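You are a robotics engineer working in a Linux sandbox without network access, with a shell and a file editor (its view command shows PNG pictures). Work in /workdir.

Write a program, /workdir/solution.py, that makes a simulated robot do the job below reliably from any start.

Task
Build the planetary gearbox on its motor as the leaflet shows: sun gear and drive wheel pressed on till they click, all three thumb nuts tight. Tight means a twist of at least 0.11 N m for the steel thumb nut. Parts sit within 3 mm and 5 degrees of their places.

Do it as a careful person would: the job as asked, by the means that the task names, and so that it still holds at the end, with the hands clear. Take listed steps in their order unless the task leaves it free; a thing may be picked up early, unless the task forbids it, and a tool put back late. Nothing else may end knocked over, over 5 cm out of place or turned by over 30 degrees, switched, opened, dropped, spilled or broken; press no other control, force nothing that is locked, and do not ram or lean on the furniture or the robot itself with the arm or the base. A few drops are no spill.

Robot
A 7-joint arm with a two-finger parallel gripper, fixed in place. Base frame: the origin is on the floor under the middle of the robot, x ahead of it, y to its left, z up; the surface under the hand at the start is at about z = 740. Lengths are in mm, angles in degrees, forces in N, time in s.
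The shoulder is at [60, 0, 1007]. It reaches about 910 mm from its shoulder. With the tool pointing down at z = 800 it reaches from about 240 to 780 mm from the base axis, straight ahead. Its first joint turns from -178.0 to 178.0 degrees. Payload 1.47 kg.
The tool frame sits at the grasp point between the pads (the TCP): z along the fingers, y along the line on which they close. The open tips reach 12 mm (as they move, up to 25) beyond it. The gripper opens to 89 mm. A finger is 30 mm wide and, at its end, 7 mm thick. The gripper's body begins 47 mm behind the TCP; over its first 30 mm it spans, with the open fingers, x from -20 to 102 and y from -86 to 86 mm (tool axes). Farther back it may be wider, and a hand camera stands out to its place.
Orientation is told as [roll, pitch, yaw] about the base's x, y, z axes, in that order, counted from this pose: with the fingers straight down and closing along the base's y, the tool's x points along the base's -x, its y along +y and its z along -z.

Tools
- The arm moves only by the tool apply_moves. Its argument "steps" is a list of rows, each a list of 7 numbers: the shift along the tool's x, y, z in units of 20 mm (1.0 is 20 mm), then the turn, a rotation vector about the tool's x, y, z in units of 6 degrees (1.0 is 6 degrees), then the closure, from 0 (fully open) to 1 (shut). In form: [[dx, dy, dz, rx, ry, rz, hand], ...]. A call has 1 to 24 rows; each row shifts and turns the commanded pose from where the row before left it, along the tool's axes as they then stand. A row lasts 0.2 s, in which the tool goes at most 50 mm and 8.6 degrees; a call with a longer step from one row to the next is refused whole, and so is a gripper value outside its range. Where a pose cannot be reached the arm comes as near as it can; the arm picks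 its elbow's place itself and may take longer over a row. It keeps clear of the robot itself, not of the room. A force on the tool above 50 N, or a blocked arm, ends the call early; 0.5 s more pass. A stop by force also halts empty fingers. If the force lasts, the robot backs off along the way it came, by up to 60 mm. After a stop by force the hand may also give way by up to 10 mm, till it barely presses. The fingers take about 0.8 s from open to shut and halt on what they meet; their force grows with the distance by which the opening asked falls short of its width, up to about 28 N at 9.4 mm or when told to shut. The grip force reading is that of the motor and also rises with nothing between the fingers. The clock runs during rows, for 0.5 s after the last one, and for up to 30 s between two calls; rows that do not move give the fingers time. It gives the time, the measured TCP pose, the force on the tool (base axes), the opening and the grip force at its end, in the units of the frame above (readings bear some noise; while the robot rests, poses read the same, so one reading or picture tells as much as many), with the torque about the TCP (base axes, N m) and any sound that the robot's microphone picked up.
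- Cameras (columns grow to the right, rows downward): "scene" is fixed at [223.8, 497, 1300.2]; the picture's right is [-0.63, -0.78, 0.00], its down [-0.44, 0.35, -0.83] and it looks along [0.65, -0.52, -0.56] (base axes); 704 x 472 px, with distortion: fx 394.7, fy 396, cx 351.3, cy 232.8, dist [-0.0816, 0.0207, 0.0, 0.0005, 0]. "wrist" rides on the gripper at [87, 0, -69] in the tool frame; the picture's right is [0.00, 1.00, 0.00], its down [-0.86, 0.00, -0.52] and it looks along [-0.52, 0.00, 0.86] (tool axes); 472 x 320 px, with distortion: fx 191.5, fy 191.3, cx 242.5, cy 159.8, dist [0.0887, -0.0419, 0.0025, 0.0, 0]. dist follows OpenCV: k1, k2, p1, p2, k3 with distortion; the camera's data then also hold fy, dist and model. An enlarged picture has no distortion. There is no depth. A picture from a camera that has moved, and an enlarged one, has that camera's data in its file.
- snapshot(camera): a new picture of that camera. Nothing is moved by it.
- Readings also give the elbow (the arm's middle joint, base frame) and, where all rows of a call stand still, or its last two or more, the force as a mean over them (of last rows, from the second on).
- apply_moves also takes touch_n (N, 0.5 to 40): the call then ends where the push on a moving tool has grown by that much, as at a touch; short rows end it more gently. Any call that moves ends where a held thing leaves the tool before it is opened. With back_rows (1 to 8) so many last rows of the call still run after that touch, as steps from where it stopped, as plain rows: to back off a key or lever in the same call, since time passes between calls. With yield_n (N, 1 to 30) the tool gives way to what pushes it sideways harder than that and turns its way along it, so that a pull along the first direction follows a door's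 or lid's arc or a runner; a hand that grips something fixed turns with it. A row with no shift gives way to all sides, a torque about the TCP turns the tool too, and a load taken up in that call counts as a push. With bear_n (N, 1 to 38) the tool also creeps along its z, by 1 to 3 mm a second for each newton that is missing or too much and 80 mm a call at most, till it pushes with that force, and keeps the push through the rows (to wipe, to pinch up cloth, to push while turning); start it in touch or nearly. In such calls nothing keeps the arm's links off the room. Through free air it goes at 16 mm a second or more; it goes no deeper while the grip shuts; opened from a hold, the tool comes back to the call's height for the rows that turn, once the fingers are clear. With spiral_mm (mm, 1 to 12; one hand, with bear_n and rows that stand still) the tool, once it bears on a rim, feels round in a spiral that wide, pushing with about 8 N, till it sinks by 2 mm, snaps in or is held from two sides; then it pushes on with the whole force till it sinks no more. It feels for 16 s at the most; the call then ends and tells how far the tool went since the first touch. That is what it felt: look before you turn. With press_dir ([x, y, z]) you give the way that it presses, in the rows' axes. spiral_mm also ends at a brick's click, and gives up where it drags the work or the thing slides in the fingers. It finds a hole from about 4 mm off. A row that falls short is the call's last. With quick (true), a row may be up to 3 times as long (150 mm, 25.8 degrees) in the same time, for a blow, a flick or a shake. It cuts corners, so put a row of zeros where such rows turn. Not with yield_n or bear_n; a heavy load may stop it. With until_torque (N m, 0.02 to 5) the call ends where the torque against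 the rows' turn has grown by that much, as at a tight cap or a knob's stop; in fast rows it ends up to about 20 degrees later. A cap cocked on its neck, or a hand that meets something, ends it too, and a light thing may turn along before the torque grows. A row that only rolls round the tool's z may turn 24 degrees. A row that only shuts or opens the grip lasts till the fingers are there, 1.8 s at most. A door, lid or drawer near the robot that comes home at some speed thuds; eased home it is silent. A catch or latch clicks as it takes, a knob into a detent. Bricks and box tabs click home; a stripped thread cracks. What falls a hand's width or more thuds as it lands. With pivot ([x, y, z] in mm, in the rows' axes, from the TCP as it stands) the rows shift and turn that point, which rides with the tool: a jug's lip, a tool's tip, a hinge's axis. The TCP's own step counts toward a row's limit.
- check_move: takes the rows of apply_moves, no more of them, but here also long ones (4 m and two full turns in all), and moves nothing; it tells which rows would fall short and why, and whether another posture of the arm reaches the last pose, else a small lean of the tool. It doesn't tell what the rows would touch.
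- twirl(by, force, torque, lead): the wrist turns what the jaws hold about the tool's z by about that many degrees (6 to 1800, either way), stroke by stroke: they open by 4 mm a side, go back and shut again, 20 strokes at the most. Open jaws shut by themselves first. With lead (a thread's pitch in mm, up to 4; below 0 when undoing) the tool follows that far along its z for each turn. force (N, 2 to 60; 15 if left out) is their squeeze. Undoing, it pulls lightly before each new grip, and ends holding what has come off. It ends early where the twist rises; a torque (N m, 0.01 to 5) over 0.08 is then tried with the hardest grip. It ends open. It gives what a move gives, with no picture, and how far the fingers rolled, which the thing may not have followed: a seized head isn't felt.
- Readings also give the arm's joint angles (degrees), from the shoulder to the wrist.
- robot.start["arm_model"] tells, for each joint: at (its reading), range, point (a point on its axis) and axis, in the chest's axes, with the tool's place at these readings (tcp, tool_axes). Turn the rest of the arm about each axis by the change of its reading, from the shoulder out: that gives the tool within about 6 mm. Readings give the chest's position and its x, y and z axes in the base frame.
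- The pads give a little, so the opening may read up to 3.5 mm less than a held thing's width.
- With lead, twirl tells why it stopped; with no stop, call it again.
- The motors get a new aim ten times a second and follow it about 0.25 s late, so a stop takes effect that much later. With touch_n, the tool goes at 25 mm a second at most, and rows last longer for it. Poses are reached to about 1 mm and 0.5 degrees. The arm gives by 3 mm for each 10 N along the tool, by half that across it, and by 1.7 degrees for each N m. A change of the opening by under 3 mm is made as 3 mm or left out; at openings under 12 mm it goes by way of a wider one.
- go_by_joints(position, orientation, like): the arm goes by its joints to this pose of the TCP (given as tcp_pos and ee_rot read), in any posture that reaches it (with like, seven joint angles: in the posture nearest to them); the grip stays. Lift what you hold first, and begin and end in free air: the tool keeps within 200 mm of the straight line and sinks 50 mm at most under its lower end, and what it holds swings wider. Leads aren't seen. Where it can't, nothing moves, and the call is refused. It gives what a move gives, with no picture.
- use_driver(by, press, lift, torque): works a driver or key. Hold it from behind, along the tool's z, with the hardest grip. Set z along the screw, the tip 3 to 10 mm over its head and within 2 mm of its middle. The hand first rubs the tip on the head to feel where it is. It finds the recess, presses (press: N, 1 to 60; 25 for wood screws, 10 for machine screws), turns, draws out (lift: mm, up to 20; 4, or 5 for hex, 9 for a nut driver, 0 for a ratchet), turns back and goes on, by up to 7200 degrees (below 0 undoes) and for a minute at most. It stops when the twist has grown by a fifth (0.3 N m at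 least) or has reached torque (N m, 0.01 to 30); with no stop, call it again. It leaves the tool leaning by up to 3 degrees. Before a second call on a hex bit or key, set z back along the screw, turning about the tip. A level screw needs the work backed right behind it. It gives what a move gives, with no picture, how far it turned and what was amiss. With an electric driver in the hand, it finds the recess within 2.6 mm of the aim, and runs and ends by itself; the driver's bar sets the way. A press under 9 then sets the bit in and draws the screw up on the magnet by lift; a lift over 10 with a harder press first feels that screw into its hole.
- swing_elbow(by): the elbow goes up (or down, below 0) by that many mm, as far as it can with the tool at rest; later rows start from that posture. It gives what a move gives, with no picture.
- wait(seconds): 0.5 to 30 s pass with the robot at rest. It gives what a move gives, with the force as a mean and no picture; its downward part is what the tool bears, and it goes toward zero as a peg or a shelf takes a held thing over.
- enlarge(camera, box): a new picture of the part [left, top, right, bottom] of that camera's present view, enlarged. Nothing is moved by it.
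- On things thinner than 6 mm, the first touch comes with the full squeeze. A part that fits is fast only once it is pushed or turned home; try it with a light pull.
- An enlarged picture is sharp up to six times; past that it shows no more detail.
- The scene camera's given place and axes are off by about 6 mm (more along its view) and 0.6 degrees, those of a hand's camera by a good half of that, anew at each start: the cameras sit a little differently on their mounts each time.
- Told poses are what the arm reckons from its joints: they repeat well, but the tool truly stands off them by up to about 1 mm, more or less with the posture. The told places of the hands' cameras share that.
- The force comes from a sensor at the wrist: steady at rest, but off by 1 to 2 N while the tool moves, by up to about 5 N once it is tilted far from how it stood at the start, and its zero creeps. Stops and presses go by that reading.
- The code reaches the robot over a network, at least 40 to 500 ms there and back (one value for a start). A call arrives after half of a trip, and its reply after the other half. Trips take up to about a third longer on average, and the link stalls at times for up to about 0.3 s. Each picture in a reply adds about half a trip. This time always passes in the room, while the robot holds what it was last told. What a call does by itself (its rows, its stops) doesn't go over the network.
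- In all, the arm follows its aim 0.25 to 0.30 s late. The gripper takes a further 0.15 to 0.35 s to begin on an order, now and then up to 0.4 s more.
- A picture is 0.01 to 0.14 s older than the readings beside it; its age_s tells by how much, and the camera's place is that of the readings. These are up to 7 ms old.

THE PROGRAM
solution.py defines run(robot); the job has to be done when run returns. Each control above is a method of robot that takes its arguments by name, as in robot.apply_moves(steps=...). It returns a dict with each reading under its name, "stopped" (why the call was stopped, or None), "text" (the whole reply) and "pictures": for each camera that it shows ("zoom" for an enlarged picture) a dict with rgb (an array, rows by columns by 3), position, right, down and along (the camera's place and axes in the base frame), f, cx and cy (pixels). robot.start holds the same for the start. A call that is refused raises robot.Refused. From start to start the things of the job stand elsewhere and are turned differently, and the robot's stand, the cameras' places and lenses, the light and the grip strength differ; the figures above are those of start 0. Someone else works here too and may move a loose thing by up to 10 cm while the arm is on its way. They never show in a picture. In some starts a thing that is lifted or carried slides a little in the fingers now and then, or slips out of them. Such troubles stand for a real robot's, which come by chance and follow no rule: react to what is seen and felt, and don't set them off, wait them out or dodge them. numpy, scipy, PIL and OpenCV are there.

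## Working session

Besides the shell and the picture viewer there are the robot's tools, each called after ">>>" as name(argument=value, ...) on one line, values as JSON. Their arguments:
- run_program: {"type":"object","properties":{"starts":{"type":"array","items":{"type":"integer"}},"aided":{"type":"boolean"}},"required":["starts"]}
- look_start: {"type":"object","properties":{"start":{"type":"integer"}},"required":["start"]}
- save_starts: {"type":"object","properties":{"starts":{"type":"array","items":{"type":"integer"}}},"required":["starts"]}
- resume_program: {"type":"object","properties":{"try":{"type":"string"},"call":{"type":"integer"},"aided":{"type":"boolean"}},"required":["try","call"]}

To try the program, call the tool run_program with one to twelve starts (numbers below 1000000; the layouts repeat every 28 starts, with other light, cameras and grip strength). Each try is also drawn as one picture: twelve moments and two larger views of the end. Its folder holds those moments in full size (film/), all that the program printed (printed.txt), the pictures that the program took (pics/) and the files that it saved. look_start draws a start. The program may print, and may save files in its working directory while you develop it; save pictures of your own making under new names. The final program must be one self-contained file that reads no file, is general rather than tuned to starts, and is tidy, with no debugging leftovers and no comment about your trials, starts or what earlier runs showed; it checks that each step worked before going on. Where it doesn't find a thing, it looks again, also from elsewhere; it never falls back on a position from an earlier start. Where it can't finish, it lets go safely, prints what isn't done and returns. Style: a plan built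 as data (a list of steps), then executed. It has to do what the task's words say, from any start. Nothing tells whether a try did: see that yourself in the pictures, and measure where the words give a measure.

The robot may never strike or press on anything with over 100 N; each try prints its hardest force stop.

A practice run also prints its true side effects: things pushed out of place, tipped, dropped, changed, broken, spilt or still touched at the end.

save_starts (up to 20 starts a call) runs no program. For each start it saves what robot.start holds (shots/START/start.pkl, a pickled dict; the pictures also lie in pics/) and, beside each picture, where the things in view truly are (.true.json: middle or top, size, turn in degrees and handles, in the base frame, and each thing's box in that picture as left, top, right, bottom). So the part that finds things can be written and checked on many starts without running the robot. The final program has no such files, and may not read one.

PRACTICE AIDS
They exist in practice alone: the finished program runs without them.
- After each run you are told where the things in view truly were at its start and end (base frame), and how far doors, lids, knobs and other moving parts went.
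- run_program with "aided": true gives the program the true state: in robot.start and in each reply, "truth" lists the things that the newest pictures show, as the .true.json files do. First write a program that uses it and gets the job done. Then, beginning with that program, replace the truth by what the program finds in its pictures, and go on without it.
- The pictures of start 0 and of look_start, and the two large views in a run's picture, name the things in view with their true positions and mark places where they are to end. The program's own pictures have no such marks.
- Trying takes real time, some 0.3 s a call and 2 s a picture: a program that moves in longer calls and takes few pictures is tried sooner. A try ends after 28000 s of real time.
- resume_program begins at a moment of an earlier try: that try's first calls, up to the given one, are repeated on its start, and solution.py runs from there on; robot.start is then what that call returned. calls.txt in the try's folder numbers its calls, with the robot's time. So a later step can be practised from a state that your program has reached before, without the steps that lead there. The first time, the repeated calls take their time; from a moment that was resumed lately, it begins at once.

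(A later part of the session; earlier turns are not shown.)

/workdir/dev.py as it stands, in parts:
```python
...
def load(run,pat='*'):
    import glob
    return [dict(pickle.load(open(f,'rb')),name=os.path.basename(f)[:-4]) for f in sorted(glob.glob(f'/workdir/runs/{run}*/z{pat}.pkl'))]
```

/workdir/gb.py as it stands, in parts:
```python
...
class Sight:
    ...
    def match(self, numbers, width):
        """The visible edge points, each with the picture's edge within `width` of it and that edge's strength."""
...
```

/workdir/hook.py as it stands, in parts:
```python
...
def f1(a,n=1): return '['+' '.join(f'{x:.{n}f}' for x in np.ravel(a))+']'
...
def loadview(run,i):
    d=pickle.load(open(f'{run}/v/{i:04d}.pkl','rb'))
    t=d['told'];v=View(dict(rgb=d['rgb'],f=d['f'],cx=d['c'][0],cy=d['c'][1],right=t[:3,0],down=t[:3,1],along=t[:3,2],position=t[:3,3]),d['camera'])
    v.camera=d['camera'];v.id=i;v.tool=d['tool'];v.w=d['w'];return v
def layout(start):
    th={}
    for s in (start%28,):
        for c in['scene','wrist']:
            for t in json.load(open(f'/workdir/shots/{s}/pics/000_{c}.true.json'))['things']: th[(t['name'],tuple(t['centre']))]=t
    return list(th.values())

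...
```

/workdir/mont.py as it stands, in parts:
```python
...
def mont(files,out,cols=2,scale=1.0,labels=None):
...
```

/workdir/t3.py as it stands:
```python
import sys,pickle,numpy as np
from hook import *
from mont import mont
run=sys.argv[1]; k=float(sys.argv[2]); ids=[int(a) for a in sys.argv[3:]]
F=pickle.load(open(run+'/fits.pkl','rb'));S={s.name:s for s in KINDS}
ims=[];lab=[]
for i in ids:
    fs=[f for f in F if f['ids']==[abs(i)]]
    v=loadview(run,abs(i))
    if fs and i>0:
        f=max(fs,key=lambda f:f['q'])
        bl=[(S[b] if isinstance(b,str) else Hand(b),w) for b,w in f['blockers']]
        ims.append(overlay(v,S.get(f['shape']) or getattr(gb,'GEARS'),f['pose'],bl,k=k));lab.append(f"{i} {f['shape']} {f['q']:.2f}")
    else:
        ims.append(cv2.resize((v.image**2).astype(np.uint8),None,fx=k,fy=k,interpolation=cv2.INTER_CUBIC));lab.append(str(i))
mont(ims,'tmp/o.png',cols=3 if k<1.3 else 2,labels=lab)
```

```bash
cd /workdir; sed -n 415,470p runs/016_start163/log.txt | cut -c1-200; sed -n 528,560p runs/016_start159/log.txt | cut -c1-200
```

```text
TRUTH scene [('steel thumb nut', [661.0, 156.0, 748.0], -135.0, 70), ('steel thumb nut', [614.0, 145.0, 748.0], -32.0, 0), ('steel thumb nut', [728.0, 324.0, 748.0], 173.0, 0)]
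TRUTH wrist [('steel thumb nut', [661.0, 156.0, 748.0], -135.0, 70), ('steel thumb nut', [614.0, 145.0, 748.0], -32.0, 0), ('steel thumb nut', [728.0, 324.0, 748.0], 173.0, 0)]
#312 t431 mv24  P[731.2 324.9 822.5] R[0.1 12.0 -154.8] F[0.0 0.1 -0.9] T[0.00 -0.01 -0.01] w27.1 g0.1 J3 1  
#313 t432 mv1  P[731.2 324.9 822.6] R[0.1 12.0 -154.8] F[-0.0 0.1 -0.6] T[-0.01 -0.02 -0.01] w27.1 g0.1 J3 1  
   search steel thumb nut v[314] [727.83 323.86 740.52] yaw 0.0 lean 0.0 q 0.83
#315 t435 mv11 {'touch_n': 4} P[733.6 326.7 776.6] R[0.1 12.0 -154.8] F[-0.2 0.3 -0.6] T[-0.03 -0.05 -0.01] w27.1 g0.0 J3 1  
   fit steel thumb nut v[316] [728.21 324.07 740.52] yaw 0.0 lean 0.0 q 0.72 d[0.38 0.21 -0.00] 0.0
OPEN steel thumb nut [-13.10 0.15 34.31] d [0.70 0.10 0.36] q 0.72 free [-0.35 -0.01 0.48] lean 0.6 q 0.87
   true [-0.2 -0.1 -0.7] tilt 0
#317 t436 mv2  P[733.6 326.7 776.8] R[0.1 12.0 -154.8] F[-0.2 0.2 -0.4] T[-0.04 -0.05 -0.02] w16.8 g27.9 J3 1  
   fit steel thumb nut v[318] [728.12 324.12 740.52] yaw 0.0 lean 0.0 q 0.81 d[0.30 0.26 -0.00] -0.0
GRIP steel thumb nut [-13.20 0.07 34.48] d [0.63 0.02 0.34] q 0.81 free [-0.33 -0.00 0.16] lean 0.5 q 0.81
   true [-0.1 -0.1 -0.7] tilt 0
#319 t440 mv17  P[644.1 272.1 785.9] R[0.2 12.2 -154.8] F[0.1 -0.1 -0.5] T[0.02 0.01 0.00] w16.8 g27.5 J3 1  
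#320 t443 mv10 {'touch_n': 3} P[644.1 272.1 776.6] R[0.1 12.1 -154.8] F[-0.3 -0.1 0.0] T[0.01 -0.02 -0.01] w16.8 g27.9 J3 1 STOP row 10: touch 
#321 t444 mv2  P[644.1 272.1 776.6] R[0.1 12.1 -154.8] F[-0.1 0.1 -0.5] T[-0.01 -0.03 -0.01] w26.9 g0.2 J3 1  
#322 t446 mv5  P[643.2 272.6 821.7] R[0.1 12.1 -154.8] F[0.1 -0.1 -0.6] T[0.03 0.01 0.00] w26.9 g0.0 J3 1  
#323 t449 mv13  P[639.2 269.7 819.8] R[0.1 0.0 -150.2] F[0.0 0.0 -0.7] T[0.00 0.01 -0.01] w26.9 g0.0 J3 2  
   search steel thumb nut v[324] [638.75 269.48 740.52] yaw 0.0 lean 0.0 q 0.81
#325 t452 mv11 {'touch_n': 4} P[639.2 269.4 776.2] R[0.1 0.1 -150.2] F[-0.1 -0.2 -0.1] T[0.02 -0.02 -0.01] w26.9 g0.1 J3 2  
#326 t453 mv2 {'touch_n': 4} P[639.2 269.6 775.2] R[0.1 0.1 -150.2] F[-0.1 -0.2 -0.5] T[0.04 -0.02 0.00] w26.9 g0.1 J3 2  
   fit steel thumb nut v[327] [639.15 269.81 740.52] yaw 0.0 lean 0.0 q 0.77 d[0.40 0.33 -0.00] 0.0
OPEN steel thumb nut [0.20 -0.23 34.49] d [0.71 -0.05 -0.19] q 0.77 free [-1.36 0.06 1.43] lean 0.2 q 0.86
   true [-0.1 0.2 -0.7] tilt 0
#328 t455 mv2  P[639.2 269.6 775.4] R[0.1 0.1 -149.7] F[-0.1 -0.2 -0.2] T[0.00 0.02 0.00] w16.8 g27.7 J3 2  
   fit steel thumb nut v[329] [639.11 269.54 740.52] yaw 0.0 lean 0.0 q 0.79 d[0.36 0.06 -0.00] 0.0
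GRIP steel thumb nut [-0.23 0.08 35.00] d [0.27 0.26 0.13] q 0.79 free [-0.31 0.01 0.25] lean 0.2 q 0.82
   true [-0.1 -0.5 -0.7] tilt 1
#330 t460 mv24  P[648.3 148.0 820.4] R[0.1 -0.1 95.8] F[0.4 -0.2 -0.5] T[0.02 0.05 -0.03] w16.8 g28.0 J3 -19  
#331 t464 mv15  P[629.5 19.6 893.1] R[0.1 -0.2 59.9] F[-0.1 0.0 -0.6] T[-0.05 0.02 -0.01] w16.8 g27.6 J3 -33  
   fit steel thumb nut v[332] [629.81 19.79 857.73] yaw -150.4 lean 0.0 q 0.87 d[0.04 -0.04 0.00] -0.0
HELD steel thumb nut [-0.21 0.02 35.00] d [0.02 -0.06 -0.00] q 0.87 free [-0.87 -0.00 0.57] lean 1.0 q 0.88
   true [0.2 0.2 0.1] tilt 1
   fit gearbox cover v[333] [647.03 50.41 817.12] yaw -120.1 lean 0.0 q 0.65 d[-0.13 0.49 0.00] 0.3
#334 t466 mv4  P[628.9 18.8 870.2] R[0.1 -0.1 59.9] F[-0.2 -0.2 -0.7] T[0.03 -0.03 -0.01] w16.8 g27.4 J3 -32  
#335 t468 mv7 {'touch_n': 5} P[629.4 19.1 863.3] R[0.1 -0.2 59.9] F[-0.2 0.1 -0.1] T[0.02 -0.02 -0.02] w16.8 g28.3 J3 -32 STOP row 7: touch 
GAP steel thumb nut 6.07
#336 t469 mv4 {'until_torque': 0.07} P[629.3 19.2 863.2] R[0.4 0.1 31.8] F[-1.4 -0.2 2.3] T[0.01 -0.04 -0.01] w16.8 g28.5 J3 -36  
#337 t471 mv1  P[629.1 19.2 862.0] R[0.0 0.5 31.8] F[-0.5 -0.2 0.7] T[0.04 0.00 0.00] w22.1 g0.0 J3 -36  
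#338 t474 mv14  P[628.9 19.7 863.1] R[-0.1 0.1 -27.9] F[-0.1 0.1 -0.5] T[-0.02 -0.01 -0.01] w22.1 g0.0 J3 14  
#339 t475 mv1  P[628.9 19.8 863.1] R[-0.1 0.1 -28.0] F[0.0 0.2 -0.6] T[-0.01 -0.03 -0.01] w16.8 g28.1 J3 14  
#340 t480 mv15 {'until_torque': 0.07} P[628.9 19.3 862.2] R[0.0 0.3 32.2] F[0.3 0.6 -0.3] T[0.02 -0.08 -0.03] w16.8 g27.8 J3 -36  
#341 t481 mv1  P[628.9 19.2 862.1] R[0.0 0.3 32.2] F[-0.2 0.3 -0.5] T[-0.01 -0.05 -0.01] w21.6 g0.1 J3 -36  
#342 t484 mv14  P[628.6 19.4 862.2] R[-0.5 0.1 -27.9] F[-0.1 0.1 -0.6] T[-0.01 -0.01 -0.02] w21.6 g0.0 J3 14  
#343 t486 mv1  P[628.8 19.8 862.3] R[-0.5 0.1 -27.9] F[0.1 0.6 -0.7] T[0.04 -0.09 -0.01] w16.8 g27.7 J3 14  
#344 t490 mv15 {'until_torque': 0.07} P[629.0 19.3 861.6] R[0.0 0.5 32.0] F[1.1 1.2 -0.3] T[0.11 -0.03 -0.03] w16.8 g27.7 J3 -36  
#345 t491 mv1  P[628.9 19.2 861.5] R[0.0 0.5 32.1] F[0.1 0.4 -0.4] T[0.03 -0.01 -0.01] w22.1 g0.0 J3 -36  
#346 t494 mv14  P[628.7 19.4 861.6] R[-0.3 0.0 -27.7] F[-0.2 -0.1 -0.7] T[0.02 -0.02 -0.01] w22.1 g0.1 J3 14  
#347 t495 mv1  P[629.0 19.8 861.6] R[-0.3 -0.1 -27.7] F[0.3 0.5 -0.6] T[0.03 -0.03 -0.01] w16.8 g28.0 J3 14  
#348 t500 mv15 {'until_torque': 0.07} P[629.2 19.3 860.7] R[0.0 0.3 32.1] F[0.8 1.0 0.1] T[0.01 0.00 0.00] w16.8 g27.6 J3 -36  
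#349 t501 mv1  P[629.3 19.3 860.7] R[0.0 0.3 32.1] F[0.1 0.1 -0.4] T[0.03 -0.01 0.00] w22.1 g0.0 J3 -36  
#350 t504 mv14  P[628.0 19.5 860.7] R[-0.3 0.1 -27.9] F[-0.2 -0.1 -0.6] T[0.01 -0.03 -0.01] w22.1 g0.2 J3 14  
#351 t506 mv1  P[628.5 19.9 860.6] R[-0.2 0.1 -27.8] F[0.3 0.7 -0.6] T[0.07 -0.08 0.00] w16.8 g28.1 J3 14  
#352 t510 mv15 {'until_torque': 0.07} P[628.7 19.2 859.8] R[0.0 0.4 32.0] F[0.3 -0.4 -0.2] T[0.00 -0.01 -0.02] w16.8 g27.7 J3 -36  
#353 t511 mv1  P[628.7 19.2 859.8] R[0.0 0.4 32.1] F[0.1 -0.3 -0.4] T[0.04 0.01 -0.01] w21.6 g0.0 J3 -36  
#354 t514 mv14  P[628.7 19.6 860.0] R[-0.4 0.3 -27.9] F[-0.1 -0.1 -0.1] T[0.01 -0.01 -0.02] w21.6 g0.1 J3 14  
TRUTH scene [('steel thumb nut', [719.0, 297.0, 748.0], 100.0, 0), ('steel thumb nut', [629.0, 131.0, 830.0], 44.0, 0), ('steel thumb nut', [784.0, 177.0, 748.0], -94.0, 180)]
TRUTH wrist [('steel thumb nut', [719.0, 297.0, 748.0], 100.0, 0), ('steel thumb nut', [629.0, 131.0, 830.0], 44.0, 0), ('steel thumb nut', [784.0, 177.0, 748.0], -94.0, 180)]
#461 t683 mv1  P[750.5 222.9 850.3] R[-0.1 20.0 -163.0] F[0.1 -0.1 -0.6] T[0.03 -0.01 0.02] w89.0 g0.0 J3 4  
#462 t687 mv13  P[602.2 92.1 1000.1] R[-0.1 31.0 -170.3] F[-0.3 -0.2 -0.3] T[0.04 0.00 0.02] w89.0 g0.1 J3 2  
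   search steel thumb nut v[469] [716.35 293.29 743.38] yaw -0.0 lean 0.0 q 0.63
   search steel thumb nut v[470] [782.51 175.37 738.82] yaw 0.0 lean 0.0 q 0.30
   search steel thumb nut v[471] [680.33 139.60 739.67] yaw 0.0 lean 0.0 q 0.14
   search steel thumb nut v[472] [610.83 59.75 739.49] yaw 0.0 lean 0.0 q 0.17
   search steel thumb nut v[473] [679.99 59.56 739.65] yaw 0.0 lean 0.0 q 0.15
#474 t695 mv15  P[721.8 295.4 821.6] R[0.1 12.0 -155.1] F[0.3 -0.1 -0.8] T[0.03 0.04 0.01] w26.9 g0.1 J3 7  
   search steel thumb nut v[475] [719.09 296.68 740.22] yaw 0.0 lean 0.0 q 0.87
#476 t698 mv12  P[724.9 299.4 821.6] R[0.1 12.0 -155.1] F[-0.2 -0.1 -0.9] T[0.03 -0.04 0.01] w26.9 g0.0 J3 7  
   search steel thumb nut v[477] [719.27 296.67 740.22] yaw 0.0 lean 0.0 q 0.90
#478 t702 mv11 {'touch_n': 4} P[724.3 299.3 777.5] R[0.0 12.0 -154.6] F[0.5 -0.1 -0.8] T[0.03 0.07 0.02] w26.9 g0.0 J3 6  
#479 t703 mv2 {'touch_n': 4} P[724.5 299.3 776.4] R[0.0 12.0 -154.6] F[0.2 -0.2 -0.7] T[0.05 0.03 0.02] w26.9 g0.0 J3 6  
   fit steel thumb nut v[480] [719.33 297.08 740.22] yaw 0.0 lean 0.0 q 0.87 d[0.05 0.41 -0.00] 0.0
OPEN steel thumb nut [-12.97 -0.13 33.95] d [0.27 -0.26 -0.22] q 0.87 free [-0.23 -0.00 0.45] lean 0.9 q 0.89
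   true [-0.3 -0.1 -0.4] tilt 0
#481 t705 mv2  P[724.6 299.3 776.6] R[0.0 12.0 -154.6] F[0.3 -0.1 -0.6] T[0.01 0.03 0.01] w16.6 g28.0 J3 6  
   fit steel thumb nut v[482] [719.45 296.94 740.22] yaw 0.0 lean 0.0 q 0.89 d[0.18 0.28 -0.00] 0.0
GRIP steel thumb nut [-12.95 0.04 34.05] d [0.42 -0.05 -0.29] q 0.89 free [-0.77 -0.00 0.78] lean 0.3 q 0.94
   true [-0.5 0.1 -0.4] tilt 0
#483 t710 mv17  P[635.1 305.5 787.2] R[-0.1 11.9 -154.3] F[0.0 -0.3 -1.1] T[0.07 -0.01 0.02] w16.6 g28.4 J3 7  
#484 t712 mv10 {'touch_n': 3} P[635.8 305.6 776.4] R[-0.1 12.0 -154.3] F[-0.1 0.1 -0.1] T[0.00 0.00 0.01] w16.6 g28.3 J3 6 STOP row 10: touch 
#485 t714 mv2  P[635.7 305.6 776.4] R[-0.1 12.0 -154.3] F[-0.1 0.1 -0.5] T[0.01 -0.01 0.01] w26.9 g0.1 J3 6  
#486 t716 mv5  P[634.8 305.7 821.6] R[-0.1 12.0 -154.3] F[0.0 0.1 -0.9] T[0.01 -0.01 0.01] w26.9 g0.0 J3 7  
#487 t719 mv13  P[631.9 303.2 819.6] R[0.0 0.0 -150.1] F[-0.1 0.1 -1.0] T[-0.01 -0.01 0.00] w26.9 g0.1 J3 8  
   search steel thumb nut v[488] [630.70 302.57 740.22] yaw 0.0 lean 0.0 q 0.91
#489 t722 mv11 {'touch_n': 4} P[630.1 302.6 775.2] R[0.0 0.0 -150.1] F[0.1 0.0 -0.9] T[0.01 0.02 0.00] w26.9 g0.0 J3 8  
   fit steel thumb nut v[490] [630.95 303.05 740.22] yaw 0.0 lean 0.0 q 0.92 d[0.25 0.48 -0.00] 0.0
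OPEN steel thumb nut [0.90 -0.07 35.04] d [0.39 -0.39 0.06] q 0.92 free [-0.01 0.00 0.20] lean 0.7 q 0.97
   true [-0.9 -0.0 -0.4] tilt 0
#491 t724 mv2  P[630.1 302.6 775.3] R[0.0 0.0 -150.1] F[0.0 -0.1 -0.9] T[0.03 0.01 0.00] w16.6 g27.8 J3 8  
```

```bash
cd /workdir; grep -n "search steel" runs/016_start163/log.txt | sed -n 8,24p | cut -c1-120;  grep -n "search steel" runs/016_start159/log.txt | tail -22 | cut -c1-120; cat mont.py
```

```text
25:   search steel thumb nut v[33] [672.61 -649.72 739.30] yaw 0.0 lean 0.0 q 0.32
26:   search steel thumb nut v[34] [691.90 -111.43 740.02] yaw 0.0 lean 0.0 q 0.31
28:   search steel thumb nut v[35] [649.39 -32.61 739.72] yaw -0.0 lean 0.0 q 0.27
29:   search steel thumb nut v[36] [678.25 -1.29 739.69] yaw 0.0 lean 0.0 q 0.14
30:   search steel thumb nut v[29] [751.57 58.42 738.74] yaw 0.0 lean 0.0 q 0.29
37:   search steel thumb nut v[48] [740.40 196.93 738.83] yaw 0.0 lean 0.0 q 0.66
38:   search steel thumb nut v[49] [612.77 145.46 739.56] yaw 0.0 lean 0.0 q 0.61
40:   search steel thumb nut v[51] [744.82 -70.25 739.26] yaw 0.0 lean 0.0 q 0.24
41:   search steel thumb nut v[52] [724.20 321.73 741.47] yaw -0.0 lean 0.0 q 0.66
42:   search steel thumb nut v[53] [692.47 -93.58 739.02] yaw 0.0 lean 0.0 q 0.33
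44:   search steel thumb nut v[55] [752.48 64.59 739.32] yaw 0.0 lean 0.0 q 0.23
45:   search steel thumb nut v[56] [648.33 -26.55 739.86] yaw -0.0 lean 0.0 q 0.31
46:   search steel thumb nut v[57] [678.72 96.34 739.96] yaw -0.0 lean 0.0 q 0.25
48:   search steel thumb nut v[59] [678.88 15.50 739.29] yaw 0.0 lean 0.0 q 0.21
49:   search steel thumb nut v[60] [610.68 95.99 739.40] yaw 0.0 lean 0.0 q 0.19
50:   search steel thumb nut v[61] [611.15 15.54 739.69] yaw 0.0 lean 0.0 q 0.13
387:   search steel thumb nut v[291] [743.11 196.56 740.52] yaw 0.0 lean 0.0 q 0.89
684:   search steel thumb nut v[716] [799.39 -465.35 740.82] yaw -0.0 lean 0.0 q 0.27
685:   search steel thumb nut v[717] [802.59 -465.82 740.46] yaw -0.0 lean 0.0 q 0.31
686:   search steel thumb nut v[718] [802.79 -403.25 740.83] yaw -0.0 lean 0.0 q 0.27
687:   search steel thumb nut v[719] [802.68 -403.27 740.45] yaw -0.0 lean 0.0 q 0.31
698:   search steel thumb nut v[748] [610.91 56.00 740.07] yaw 0.0 lean 0.0 q 0.15
699:   search steel thumb nut v[749] [626.87 179.26 739.50] yaw 0.0 lean 0.0 q 0.28
700:   search steel thumb nut v[749] [626.17 178.19 739.26] yaw 0.0 lean 0.0 q 0.28
702:   search steel thumb nut v[757] none
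703:   search steel thumb nut v[758] [887.32 -54.29 739.17] yaw 0.0 lean 0.0 q 0.27
704:   search steel thumb nut v[759] [624.69 173.78 738.33] yaw 0.0 lean 0.0 q 0.28
705:   search steel thumb nut v[760] [781.25 174.40 740.36] yaw -0.0 lean 0.0 q 0.32
706:   search steel thumb nut v[761] [689.00 123.07 740.78] yaw -0.0 lean 0.0 q 0.49
707:   search steel thumb nut v[762] [679.51 57.60 740.38] yaw 0.0 lean 0.0 q 0.26
708:   search steel thumb nut v[763] [610.88 137.20 739.79] yaw 0.0 lean 0.0 q 0.18
710:   search steel thumb nut v[771] [677.29 147.31 739.86] yaw 0.0 lean 0.0 q 0.23
711:   search steel thumb nut v[772] [607.61 148.19 740.61] yaw -0.0 lean 0.0 q 0.21
713:   search steel thumb nut v[780] [676.14 148.06 740.05] yaw 0.0 lean 0.0 q 0.21
714:   search steel thumb nut v[781] [607.85 149.04 740.07] yaw 0.0 lean 0.0 q 0.22
716:   search steel thumb nut v[789] [606.53 44.83 740.58] yaw -0.0 lean 0.0 q 0.30
720:   search steel thumb nut v[799] [679.81 -586.80 740.29] yaw 0.0 lean 0.0 q 0.38
721:   search steel thumb nut v[800] [790.13 -410.66 740.86] yaw -0.0 lean 0.0 q 0.25
722:   search steel thumb nut v[801] [792.20 -406.98 740.51] yaw -0.0 lean 0.0 q 0.26
import sys
from PIL import Image, ImageDraw
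def mont(files,out,cols=2,scale=1.0,labels=None):
    ims=[Image.open(f).convert('RGB') if isinstance(f,str) else Image.fromarray(f) for f in files]
    ims=[i.resize((int(i.width*scale),int(i.height*scale)),Image.LANCZOS) for i in ims]
    w=max(i.width for i in ims);h=max(i.height for i in ims)
    rows=(len(ims)+cols-1)//cols
    M=Image.new('RGB',(w*cols,h*rows))
    d=ImageDraw.Draw(M)
    for k,i in enumerate(ims):
        M.paste(i,((k%cols)*w,(k//cols)*h))
        lab=labels[k] if labels else (files[k][-28:] if isinstance(files[k],str) else str(k))
        d.text(((k%cols)*w+3,(k//cols)*h+3),lab,fill=(255,255,0))
    M.save(out)
if __name__=='__main__':
    mont(sys.argv[4:],sys.argv[1],int(sys.argv[2]),float(sys.argv[3]))
```

```bash
cd /workdir; python3 - <<'E'
from hook import *
from mont import mont
for run,c in (('runs/016_start163',(661,156)),('runs/016_start159',(784,177))):
    F=pickle.load(open(run+'/fits.pkl','rb'))
    print(run,[(f['ids'][0],round(f['q'],2),f1(f['pose'][:2,3],0)) for f in F if f['shape'].startswith('steel') and f['ids'][0]>(308 if '163' in run else 458) and np.linalg.norm(f['pose'][:2,3]-c)<25][:14])
E
```

```text
runs/016_start163 [(943, np.float32(0.24), '[655 164]')]
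runs/016_start159 [(470, np.float32(0.3), '[783 175]'), (563, np.float32(0.34), '[783 175]'), (651, np.float32(0.29), '[778 180]'), (683, np.float32(0.24), '[781 174]'), (760, np.float32(0.32), '[781 174]')]
```

```bash
cd /workdir; grep -n "search steel\|DROP\|CHECKPOINT 1" runs/016_start163/log.txt | sed -n '25,200p' | awk '$NF>0.5 || /DROP|CHECK/' | cut -c1-120 | head -30; python3 - <<'E'
from hook import *
from mont import mont
ims=[];lab=[]
for run,ids in (('runs/016_start163',(943,324,291)),('runs/016_start159',(470,563,475))):
    for i in ids:
        v=loadview(run,i);ims.append((v.image**2).astype(np.uint8));lab.append(str(i))
mont(ims,'tmp/o.png',cols=3,labels=lab)
E
```

```text
190:DROP planet gear [648.8 157.0 783.7] from motor 107
257:DROP ring gear [526.0 23.2 784.4] from motor 124
387:   search steel thumb nut v[291] [743.11 196.56 740.52] yaw 0.0 lean 0.0 q 0.89
402:   search steel thumb nut v[302] [651.35 246.69 740.52] yaw 0.0 lean 0.0 q 0.86
412:DROP steel thumb nut [654.0 161.4 784.4] from motor 112
419:   search steel thumb nut v[314] [727.83 323.86 740.52] yaw 0.0 lean 0.0 q 0.83
433:   search steel thumb nut v[324] [638.75 269.48 740.52] yaw 0.0 lean 0.0 q 0.81
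502:=== CHECKPOINT 10 after call 385
505:   search steel thumb nut v[387] [614.46 144.67 740.52] yaw 0.0 lean 0.0 q 0.86
565:=== CHECKPOINT 11 after call 439
573:   search steel thumb nut v[458] none
575:   search steel thumb nut v[460] none
648:   search steel thumb nut v[646] none
654:   search steel thumb nut v[658] [623.84 110.97 743.25] yaw -0.0 lean 0.0 q 0.54
658:   search steel thumb nut v[662] none
671:   search steel thumb nut v[681] none
687:   search steel thumb nut v[714] none
749:   search steel thumb nut v[878] [623.51 96.96 742.76] yaw -0.0 lean 0.0 q 0.58
750:   search steel thumb nut v[879] none
754:   search steel thumb nut v[883] none
757:   search steel thumb nut v[886] none
787:   search steel thumb nut v[952] none
793:   search steel thumb nut v[970] none
844:   search steel thumb nut v[1099] [623.40 100.01 743.22] yaw -0.0 lean 0.0 q 0.56
848:   search steel thumb nut v[1103] none
851:   search steel thumb nut v[1106] none
878:   search steel thumb nut v[1162] none
886:   search steel thumb nut v[1188] none
905:   search steel thumb nut v[1237] [625.08 119.36 742.09] yaw -0.0 lean 0.0 q 0.52
```

View /workdir/tmp/o.png

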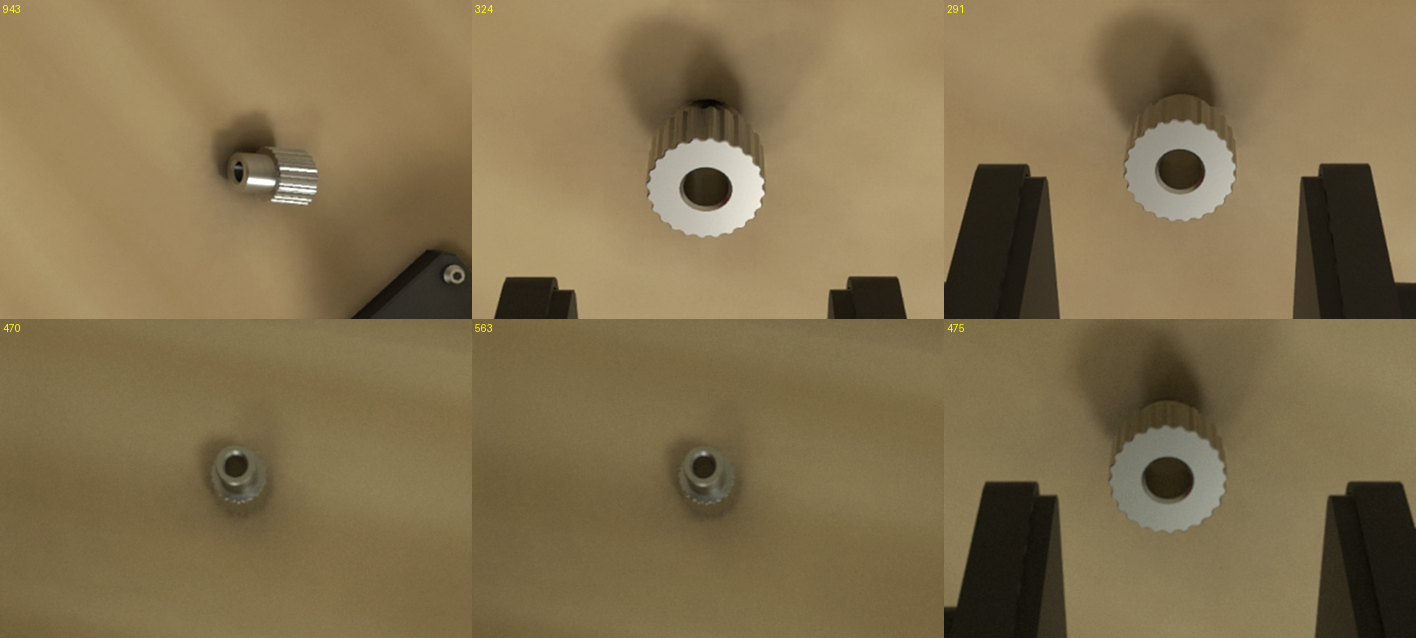

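```bash
cd /workdir; python3 - <<'E'
from hook import *
seen=set()
for t in layout(0)+layout(3):
    if t['name'] not in seen: seen.add(t['name']);print({k:v for k,v in t.items() if k not in('box',)})
E
grep -n "planet gear" runs/016_start160/log.txt | grep "fit\|search" | tail -14 | cut -c1-140; tail -12 runs/016_start160/log.txt | cut -c1-200
```

```text
{'name': 'planet carrier', 'centre': [519.0, 34.0, 754.0], 'size': [39.0, 39.0, 27.0], 'yaw': 100.0, 'tilt': 0, 'foot_top_z': [740.0, 767.0]}
{'name': 'planet gear', 'centre': [629.0, 332.0, 749.0], 'size': [17.0, 17.0, 18.0], 'yaw': -78.0, 'tilt': 0, 'foot_top_z': [740.0, 758.0]}
{'name': 'ring gear', 'centre': [596.0, -66.0, 754.0], 'size': [75.0, 70.0, 29.0], 'yaw': 119.0, 'tilt': 0, 'foot_top_z': [740.0, 769.0]}
{'name': 'output carrier', 'centre': [369.0, -157.0, 758.0], 'size': [39.0, 39.0, 36.0], 'yaw': 166.0, 'tilt': 0, 'foot_top_z': [740.0, 776.0]}
{'name': 'gearbox cover', 'centre': [428.0, -29.0, 747.0], 'size': [75.0, 70.0, 14.0], 'yaw': 62.0, 'tilt': 0, 'foot_top_z': [740.0, 754.0]}
{'name': 'output bearing', 'centre': [422.0, 150.0, 743.0], 'size': [22.0, 22.0, 7.0], 'yaw': 154.0, 'tilt': 0, 'foot_top_z': [740.0, 747.0]}
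{'name': 'sun gear', 'centre': [708.0, 19.0, 745.0], 'size': [17.0, 17.0, 10.0], 'yaw': 3.0, 'tilt': 0, 'foot_top_z': [740.0, 750.0]}
{'name': 'steel thumb nut', 'centre': [540.0, 211.0, 748.0], 'size': [17.0, 17.0, 16.0], 'yaw': -110.0, 'tilt': 0, 'foot_top_z': [740.0, 756.0]}
{'name': 'filament drive wheel', 'centre': [756.0, -68.0, 749.0], 'size': [20.0, 20.0, 17.0], 'yaw': 127.0, 'tilt': 0, 'foot_top_z': [740.0, 757.0]}
{'name': 'motor strap', 'centre': [557.0, -355.0, 744.0], 'size': [34.0, 78.0, 8.0], 'yaw': -95.0, 'tilt': 0, 'foot_top_z': [740.0, 748.0]}
{'name': 'shaft coupler', 'centre': [642.0, -335.0, 752.0], 'size': [19.0, 19.0, 25.0], 'yaw': 90.0, 'tilt': 0, 'foot_top_z': [740.0, 765.0]}
{'name': 'lift motor', 'centre': [542.0, -435.0, 770.0], 'size': [42.0, 42.0, 60.0], 'yaw': -84.0, 'tilt': 0, 'foot_top_z': [740.0, 800.0]}
173:   fit planet gear v[126] [711.71 -51.45 792.17] yaw 8.6 lean 0.0 q 0.71 d[-0.04 -0.54 -0.75] -4.4
177:   search planet gear v[128] [857.74 67.32 740.62] yaw 24.3 lean 0.0 q 0.82
180:   fit planet gear v[131] [857.85 67.55 740.62] yaw 24.4 lean 0.0 q 0.67 d[0.11 0.23 -0.00] 0.1
184:   fit planet gear v[133] [858.21 67.34 740.62] yaw 24.2 lean 0.0 q 0.79 d[0.48 0.02 -0.00] -0.0
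193:   search planet gear v[140] [518.86 -127.78 740.62] yaw 0.5 lean 0.0 q 0.73
196:   fit planet gear v[143] [519.09 -127.42 740.62] yaw 0.3 lean 0.0 q 0.74 d[0.23 0.36 -0.00] -0.2
200:   fit planet gear v[145] [518.97 -127.25 740.62] yaw -0.1 lean 0.0 q 0.65 d[0.11 0.53 -0.00] -0.5
205:   fit planet gear v[148] [687.91 -36.60 841.21] yaw -43.4 lean 0.0 q 0.63 d[-0.22 -0.20 0.00] 1.4
216:   fit planet gear v[156] [689.81 -36.69 793.01] yaw -50.5 lean 0.0 q 0.84 d[-0.37 -0.23 0.08] -2.3
220:   search planet gear v[158] [622.95 -150.24 740.62] yaw 3.7 lean 0.0 q 0.74
222:   fit planet gear v[160] [623.52 -150.20 740.62] yaw 3.3 lean 0.0 q 0.70 d[0.57 0.04 -0.00] -0.4
226:   fit planet gear v[162] [623.44 -150.98 740.62] yaw 10.4 lean 0.0 q 0.40 d[0.49 -0.74 -0.00] 6.7
230:   fit planet gear v[164] [688.57 -63.51 841.45] yaw 78.5 lean 0.9 q 0.51 d[0.06 -0.01 -0.00] 3.3
241:   fit planet gear v[172] [690.22 -63.23 792.34] yaw 71.8 lean 0.0 q 0.47 d[0.60 -0.56 -0.58] -1.1
#171 t262 mv1  P[687.5 -63.9 867.1] R[0.0 0.3 -136.3] F[0.1 0.5 0.0] T[-0.09 0.03 -0.01] w60.5 g0.0 J3 9  
   fit planet gear v[172] [690.22 -63.23 792.34] yaw 71.8 lean 0.0 q 0.47 d[0.60 -0.56 -0.58] -1.1
Traceback (most recent call last):
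  File "solution.py", line 13, in run
    B.perform(st)
    ~~~~~~~~~^^^^
  File "/workdir/gb.py", line 1289, in perform
    raise Trouble(f"the {step.shape.name} is not home")
gb.Trouble: the planet gear is not home

TRUTH scene [('planet carrier', [697.0, -49.0, 802.0], -84.0, 0), ('planet gear', [712.0, -48.0, 801.0], -88.0, 0), ('planet gear', [688.0, -37.0, 801.0], -65.0, 0), ('planet gear', [691.0, -63.0, 801
TRUTH wrist [('planet carrier', [697.0, -49.0, 802.0], -84.0, 0), ('planet gear', [712.0, -48.0, 801.0], -88.0, 0), ('planet gear', [688.0, -37.0, 801.0], -65.0, 0), ('planet gear', [691.0, -63.0, 801
```

```bash
cd /workdir; python3 t3.py runs/016_start160 1.0 -160 -162 -164 160 162 164 -172 172 -156
```

```text
(no output)
```

View /workdir/tmp/o.png

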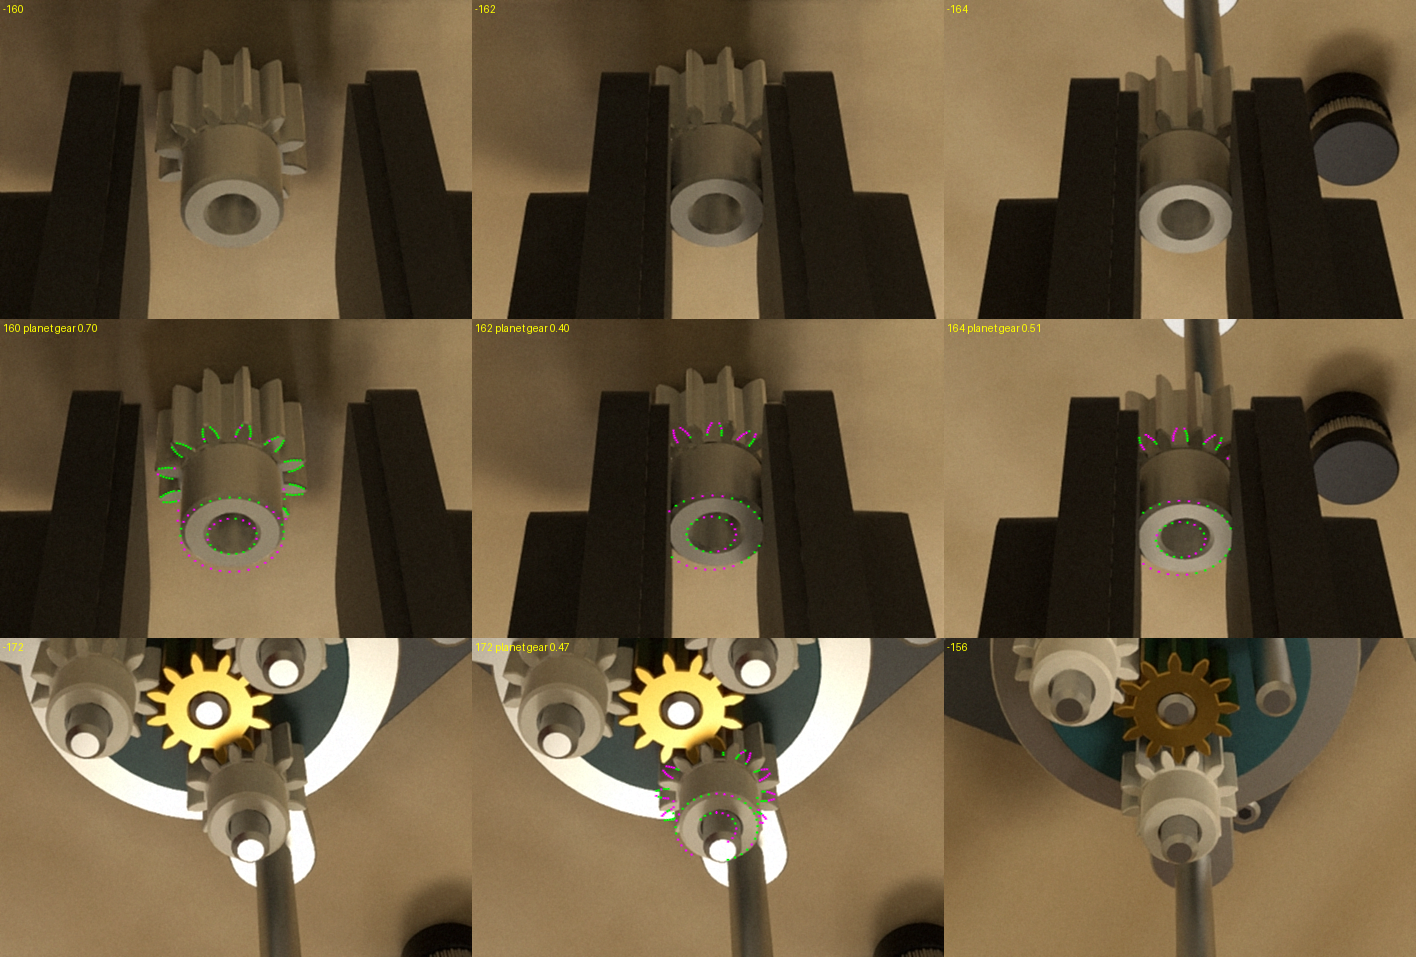

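```bash
cd /workdir; for d in runs/015* runs/016*; do echo -n "${d##*start}: "; grep "^GAP" $d/log.txt | awk '{printf "%s:%s ", substr($2,1,2) substr($3,1,1), $NF}'; echo; done; sed -n 262,292p runs/016_start163/log.txt | cut -c1-190
```

```text
141: sug:8.93 plg:-0.09 plg:-0.01 plg:-0.12 rig:0.34 ouc:-0.62 gec:0.23 oub:3.59 stt:6.49 stt:6.43 stt:6.36 drw:0.80 
153: plc:0.04 sug:8.63 plg:-0.28 plg:-0.28 plg:-0.46 rig:-0.04 ouc:-0.43 gec:0.64 oub:3.37 stt:6.38 stt:6.22 stt:6.39 drw:1.12 
154: plc:0.36 sug:1.34 plg:-0.41 
155: plc:0.38 sug:1.34 plg:-1.19 
156: plc:0.05 sug:8.81 plg:-0.62 
157: plc:0.26 sug:1.36 plg:-0.32 plg:-0.18 plg:-0.10 rig:0.27 ouc:0.16 gec:12.70 oub:4.01 stt:6.57 stt:6.70 stt:6.86 drw:1.26 
158: plc:0.36 sug:8.63 plg:-0.09 plg:-0.11 plg:-0.24 rig:0.71 ouc:-0.20 gec:0.65 oub:3.28 stt:6.42 stt:6.58 stt:6.77 drw:1.43 
159: plc:0.48 sug:1.49 plg:-0.27 plg:-0.31 plg:-0.38 rig:0.24 ouc:-0.27 gec:0.30 oub:3.82 stt:6.47 stt:6.75 
160: plc:0.06 sug:1.34 plg:-0.40 plg:8.28 plg:21.66 
161: plc:0.31 sug:1.46 plg:-0.06 
162: plc:2.90 sug:1.14 plg:-0.02 plg:7.86 
163: plc:-0.15 sug:1.11 plg:-0.05 plg:-0.10 plg:1.05 rig:3.81 ouc:0.72 gec:1.16 oub:3.54 stt:6.07 stt:6.47 
164: plc:-0.12 sug:0.46 plg:-0.49 plg:-0.83 plg:-0.66 rig:0.29 ouc:-0.56 gec:-0.08 oub:3.25 
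#200 t233 mv1  P[525.9 31.9 851.9] R[-0.3 0.0 -90.0] F[-0.1 0.5 -0.1] T[-0.06 -0.02 -0.01] w88.8 g0.0 J3 14  
#201 t237 mv18  P[538.3 40.9 1000.7] R[0.0 0.1 -175.0] F[-0.1 0.1 -0.3] T[-0.04 -0.05 -0.01] w88.8 g0.1 J3 13  
   search ring gear v[208] [503.87 18.84 740.81] yaw 114.2 lean 0.0 q 0.90
#209 t241 mv10  P[513.8 17.7 823.4] R[0.1 0.1 174.6] F[0.0 0.1 -0.1] T[-0.03 0.00 -0.01] w64.9 g0.0 J3 11  
   search ring gear v[210] [504.96 19.26 740.52] yaw 114.3 lean 0.0 q 0.86
#211 t244 mv11 {'touch_n': 4} P[514.8 18.7 778.0] R[0.1 0.0 174.2] F[-0.1 0.0 -0.1] T[-0.01 -0.01 -0.01] w64.9 g0.0 J3 10  
   fit ring gear v[212] [505.35 19.14 740.52] yaw 114.4 lean 0.0 q 0.80 d[0.39 -0.12 -0.00] 0.1
OPEN ring gear [-9.36 0.55 37.67] d [0.49 0.18 0.20] q 0.80 free [-0.52 0.03 0.34] lean 0.4 q 0.84
   true [6.6 -0.1 0.1] tilt 0
#213 t246 mv2  P[514.9 18.4 778.5] R[-0.2 0.1 174.1] F[-0.1 0.1 -0.2] T[-0.04 0.03 -0.01] w54.1 g27.7 J3 10  
   fit ring gear v[214] [505.12 19.21 740.53] yaw 114.2 lean 0.0 q 0.75 d[0.17 -0.05 0.00] -0.1
GRIP ring gear [-9.92 0.36 38.26] d [0.12 0.07 0.30] q 0.75 free [-0.33 0.08 0.17] lean 0.5 q 0.80
   true [6.9 -0.2 0.1] tilt 0
#215 t251 mv17  P[657.6 49.7 894.6] R[-0.1 0.3 179.6] F[0.3 0.1 -0.7] T[0.00 -0.01 0.00] w54.1 g27.4 J3 11  
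   fit ring gear v[216] [648.15 49.36 856.37] yaw 119.6 lean 0.0 q 0.29 d[0.36 0.13 0.00] 0.0
HELD ring gear [-9.56 0.23 38.26] d [0.36 -0.14 0.00] q 0.29 free [-1.95 -0.16 3.85] lean 1.1 q 0.42
   true [6.9 0.6 -3.8] tilt 4
   fit motor v[217] [646.82 50.07 788.32] yaw -0.3 lean 0.0 q 0.69 d[-0.21 -0.01 0.00] -0.3
#218 t252 mv4  P[655.9 50.3 873.0] R[-0.2 -0.1 179.6] F[-0.1 0.0 -0.6] T[-0.05 -0.03 0.00] w54.1 g27.3 J3 11  
#219 t258 mv24 {'touch_n': 5} P[657.2 50.4 838.6] R[-0.2 0.0 179.7] F[2.4 -0.9 1.1] T[-0.03 -0.05 0.09] w54.1 g27.8 J3 12  
#220 t260 mv9 {'touch_n': 5} P[657.3 50.4 830.4] R[-0.1 0.0 179.7] F[2.2 -0.6 0.9] T[-0.12 -0.12 0.06] w54.1 g27.9 J3 12 STOP row 9: touch 
GAP ring gear 3.81
#221 t277 mv6 {'bear_n': 8, 'spiral_mm': 2.5} P[658.6 50.1 827.4] R[-0.6 -0.2 179.5] F[0.8 1.5 7.1] T[-0.05 0.12 -0.42] w54.5 g27.8 J3 12  {'the tool went since the first touch': [1.3, -0.3,
#222 t280 mv2  P[658.5 50.1 827.4] R[-0.6 -0.2 179.4] F[0.3 0.1 -0.1] T[-0.01 0.00 0.00] w59.1 g0.0 J3 12  
#223 t281 mv5  P[658.5 49.5 868.2] R[-0.6 -0.2 -179.1] F[-0.1 0.4 -0.4] T[-0.07 -0.01 0.00] w59.1 g0.1 J3 12  
#224 t282 mv1  P[658.5 49.5 868.0] R[-0.6 -0.2 -179.1] F[-0.1 0.3 -0.4] T[-0.06 0.00 -0.01] w59.1 g0.2 J3 12  
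   fit ring gear v[225] [646.53 49.76 788.47] yaw 120.4 lean 0.0 q 0.77 d[-0.29 -0.31 0.15] 0.7
=== CHECKPOINT 6 after call 225
STEP 6 output carrier
#226 t286 mv18  P[719.6 -273.5 834.4] R[0.3 11.9 159.6] F[-0.1 0.2 -0.3] T[-0.02 -0.02 -0.01] w17.9 g0.1 J3 2  
   search output carrier v[227] [714.34 -270.49 740.52] yaw 118.9 lean 0.0 q 0.86
```

```bash
cd /workdir; grep -B7 -A6 "^GAP planet carrier" runs/016_start162/log.txt | cut -c1-250; echo; grep -B6 -A3 "^GAP gearbox" runs/016_start157/log.txt | cut -c1-250; echo; grep -B7 -A3 "^GAP planet gear [2-9]" runs/016_start162/log.txt | cut -c1-250
```

```text
#91 t95 mv24  P[495.9 -427.9 864.0] R[-0.4 0.2 126.7] F[0.2 0.1 -0.0] T[0.00 0.01 0.00] w39.6 g21.3 J3 6  
   fit planet carrier v[92] [492.56 -423.46 839.77] yaw -45.2 lean 0.6 q 0.92 d[0.05 0.00 -0.00] 0.0
HELD planet carrier [-5.44 -0.01 24.22] d [0.03 -0.04 0.00] q 0.92 free [-0.58 0.05 0.49] lean 0.5 q 0.95
   true [-1.5 0.5 -1.5] tilt 0
   fit motor v[93] [493.87 -422.50 789.33] yaw -45.0 lean 0.0 q 0.78 d[0.10 0.13 0.00] 0.0
#94 t97 mv6  P[497.7 -427.4 821.6] R[-0.2 0.6 127.2] F[0.2 0.1 -0.2] T[-0.01 0.02 0.00] w39.6 g21.7 J3 5  
#95 t99 mv8 {'touch_n': 5} P[497.6 -427.0 816.5] R[-0.2 0.6 127.2] F[-0.5 0.3 0.0] T[0.00 0.00 0.00] w39.6 g21.8 J3 5 STOP row 7: touch 
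GAP planet carrier 2.90
#96 t108 mv6 {'bear_n': 8, 'spiral_mm': 2.5} P[497.5 -427.5 813.4] R[0.0 -0.2 127.7] F[-0.3 0.3 7.7] T[0.03 0.01 0.00] w39.6 g21.6 J3 5 STOP row 6: it sank and bears again, or is held from two sides {'the tool went since the first touch': [-0.2, -0.2
#97 t109 mv2  P[497.5 -427.4 813.4] R[0.0 -0.2 127.7] F[-0.1 0.1 0.2] T[-0.02 -0.02 0.00] w44.9 g0.0 J3 5  
#98 t111 mv5  P[497.6 -427.9 858.0] R[0.0 -0.2 127.7] F[0.2 -0.1 -0.1] T[0.02 0.02 0.00] w44.9 g0.0 J3 4  
#99 t112 mv1  P[497.6 -427.9 858.0] R[0.0 -0.2 127.7] F[-0.0 -0.1 0.1] T[-0.01 -0.01 0.00] w59.7 g0.1 J3 4  
   fit planet carrier v[100] [493.81 -422.53 788.96] yaw -43.8 lean 0.0 q 0.88 d[-0.06 -0.03 -0.36] 1.2
=== CHECKPOINT 1 after call 100

   fit gearbox cover v[225] [647.20 100.05 863.22] yaw 120.1 lean 0.4 q 0.62 d[-0.27 -0.01 -0.00] 0.2
HELD gearbox cover [0.05 -0.10 30.77] d [-0.01 -0.27 0.01] q 0.62 free [-1.00 0.09 0.95] lean 0.6 q 0.70
   true [7.8 -0.1 -0.1] tilt 0
   fit ring gear v[226] [647.51 99.85 788.02] yaw 120.6 lean 0.0 q 0.65 d[0.53 -0.24 -0.00] 0.6
#227 t362 mv4  P[647.7 100.1 872.9] R[0.1 0.0 -89.7] F[-0.1 -0.4 0.3] T[0.09 -0.02 -0.01] w30.0 g28.1 J3 3  
#228 t365 mv19 {'touch_n': 5} P[647.4 100.6 860.3] R[0.1 0.0 -89.7] F[-0.6 0.0 0.8] T[0.03 -0.02 -0.02] w30.0 g27.5 J3 3 STOP row 12: touch 
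GAP gearbox cover 12.70
#229 t368 mv6 {'bear_n': 8, 'spiral_mm': 2.5} P[647.0 100.2 847.9] R[0.1 0.4 -89.8] F[-2.0 0.2 4.2] T[0.01 0.00 -0.02] w30.0 g28.4 J3 3 STOP row 6: it sank and bears again, or is held from two sides {'the tool went since the first touch': [-0.4, -0.6
#230 t369 mv2  P[647.1 100.2 847.9] R[0.0 0.5 -89.8] F[-0.4 -0.1 0.7] T[0.05 -0.05 0.00] w33.9 g0.0 J3 3  
#231 t371 mv5  P[647.3 100.4 893.0] R[0.1 0.5 -89.8] F[-0.3 -0.1 0.2] T[0.03 -0.05 0.00] w33.9 g0.0 J3 4  

#161 t216 mv20  P[496.7 -409.2 878.2] R[-0.4 0.1 98.4] F[0.1 -0.3 0.1] T[0.01 -0.03 0.00] w10.9 g22.4 J3 -19  
   fit planet gear v[162] [496.66 -409.48 842.45] yaw -28.7 lean 0.6 q 0.65 d[-0.31 -0.49 -0.00] 1.3
HELD planet gear [0.15 0.01 36.12] d [0.44 0.38 -0.00] q 0.65 free [-2.98 -0.09 2.31] lean 2.1 q 0.77
   true [-0.6 1.5 -2.6] tilt 0
   fit planet carrier v[163] [493.52 -422.95 789.33] yaw -43.9 lean 0.0 q 0.82 d[-0.35 -0.45 0.00] 1.1
#164 t218 mv4  P[497.3 -408.0 856.6] R[-0.4 0.1 98.4] F[-0.1 0.0 0.2] T[0.01 -0.02 -0.01] w10.9 g22.0 J3 -18  
#165 t222 mv20 {'touch_n': 5} P[497.4 -408.3 837.8] R[-0.4 0.1 98.4] F[-0.2 -0.2 0.3] T[0.01 -0.02 0.00] w10.9 g21.3 J3 -18 STOP row 16: touch 
GAP planet gear 7.86
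#166 t229 mv6 {'bear_n': 8, 'spiral_mm': 2.5} P[495.7 -407.4 829.5] R[-1.2 0.7 97.5] F[-2.0 0.7 6.9] T[0.00 0.00 -0.01] w10.9 g22.3 J3 -18 STOP row 6: it sank and bears again, or is held from two sides {'the tool went since the first touch': [-1.9, 0
#167 t231 mv2  P[495.7 -407.5 829.6] R[-1.2 0.7 97.5] F[0.1 -0.2 0.1] T[0.01 0.00 0.00] w16.0 g0.0 J3 -18  
#168 t232 mv5  P[495.4 -407.6 874.6] R[-1.2 0.7 97.5] F[-0.3 -0.1 -0.2] T[0.01 -0.05 -0.01] w16.0 g0.1 J3 -19  
```

```bash
cd /workdir; python3 - <<'E'
import glob,re,collections,numpy as np
R=collections.defaultdict(list)
for d in sorted(glob.glob('runs/01[456]*')):
    g=None
    for l in open(d+'/log.txt'):
        m=re.match(r'(GRIP|HELD) (.*?) \[(.*?)\] d \[(.*?)\] q (\S+) free \[(.*?)\] lean (\S+) q (\S+)',l)
        if not m: continue
        v=dict(d=np.array(m[4].split(),float),q=float(m[5]),f=np.array(m[6].split(),float)+np.array(m[3].split(),float),fq=float(m[8]))
        if m[1]=='GRIP': g=v
        elif g: R[m[2]].append((v['q']/g['q'],np.linalg.norm(v['d'][:2]),np.linalg.norm(v['f']-g['f']),v['q'],v['fq']));g=None
for k,v in R.items():
    v=np.array(v);print(k,len(v),'ratio',np.sort(v[:,0])[:4].round(2),'d',np.sort(v[:,1])[-3:].round(2),'free d',np.sort(v[:,2])[-4:].round(1),'q',np.sort(v[:,3])[:3])
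E
```

```text
sun gear 13 ratio [0.95 0.97 0.99 0.99] d [0.11 0.12 0.17] free d [0.4 0.5 0.6 2.6] q [0.56 0.94 0.95]
planet gear 30 ratio [0.87 0.91 0.92 0.95] d [0.87 0.87 0.93] free d [2.5 2.5 2.6 2.6] q [0.51 0.58 0.61]
ring gear 7 ratio [0.39 0.79 0.81 0.89] d [0.3  0.39 0.39] free d [0.3 0.4 0.6 3.9] q [0.29 0.64 0.64]
output carrier 7 ratio [0.79 0.81 0.9  0.92] d [0.1  0.13 0.79] free d [0.2 0.2 0.2 1.2] q [0.75 0.76 0.82]
gearbox cover 7 ratio [0.73 0.78 0.83 0.87] d [0.2  0.27 0.44] free d [0.4 0.7 0.8 1. ] q [0.53 0.58 0.62]
output bearing 7 ratio [0.85 0.91 0.92 0.96] d [0.05 0.09 0.1 ] free d [0.8 0.8 0.9 1.5] q [0.85 0.9  0.91]
steel thumb nut 16 ratio [0.87 0.88 0.89 0.92] d [0.09 0.09 0.16] free d [0.6 0.7 0.7 0.8] q [0.77 0.79 0.8 ]
drive wheel 4 ratio [0.99 1.02 1.02 1.02] d [0.06 0.08 0.18] free d [0.2 0.2 0.4 0.4] q [0.9  0.91 0.95]
planet carrier 12 ratio [0.93 0.93 0.94 0.96] d [0.11 0.11 0.16] free d [0.2 0.3 0.3 0.3] q [0.8  0.8  0.81]
```

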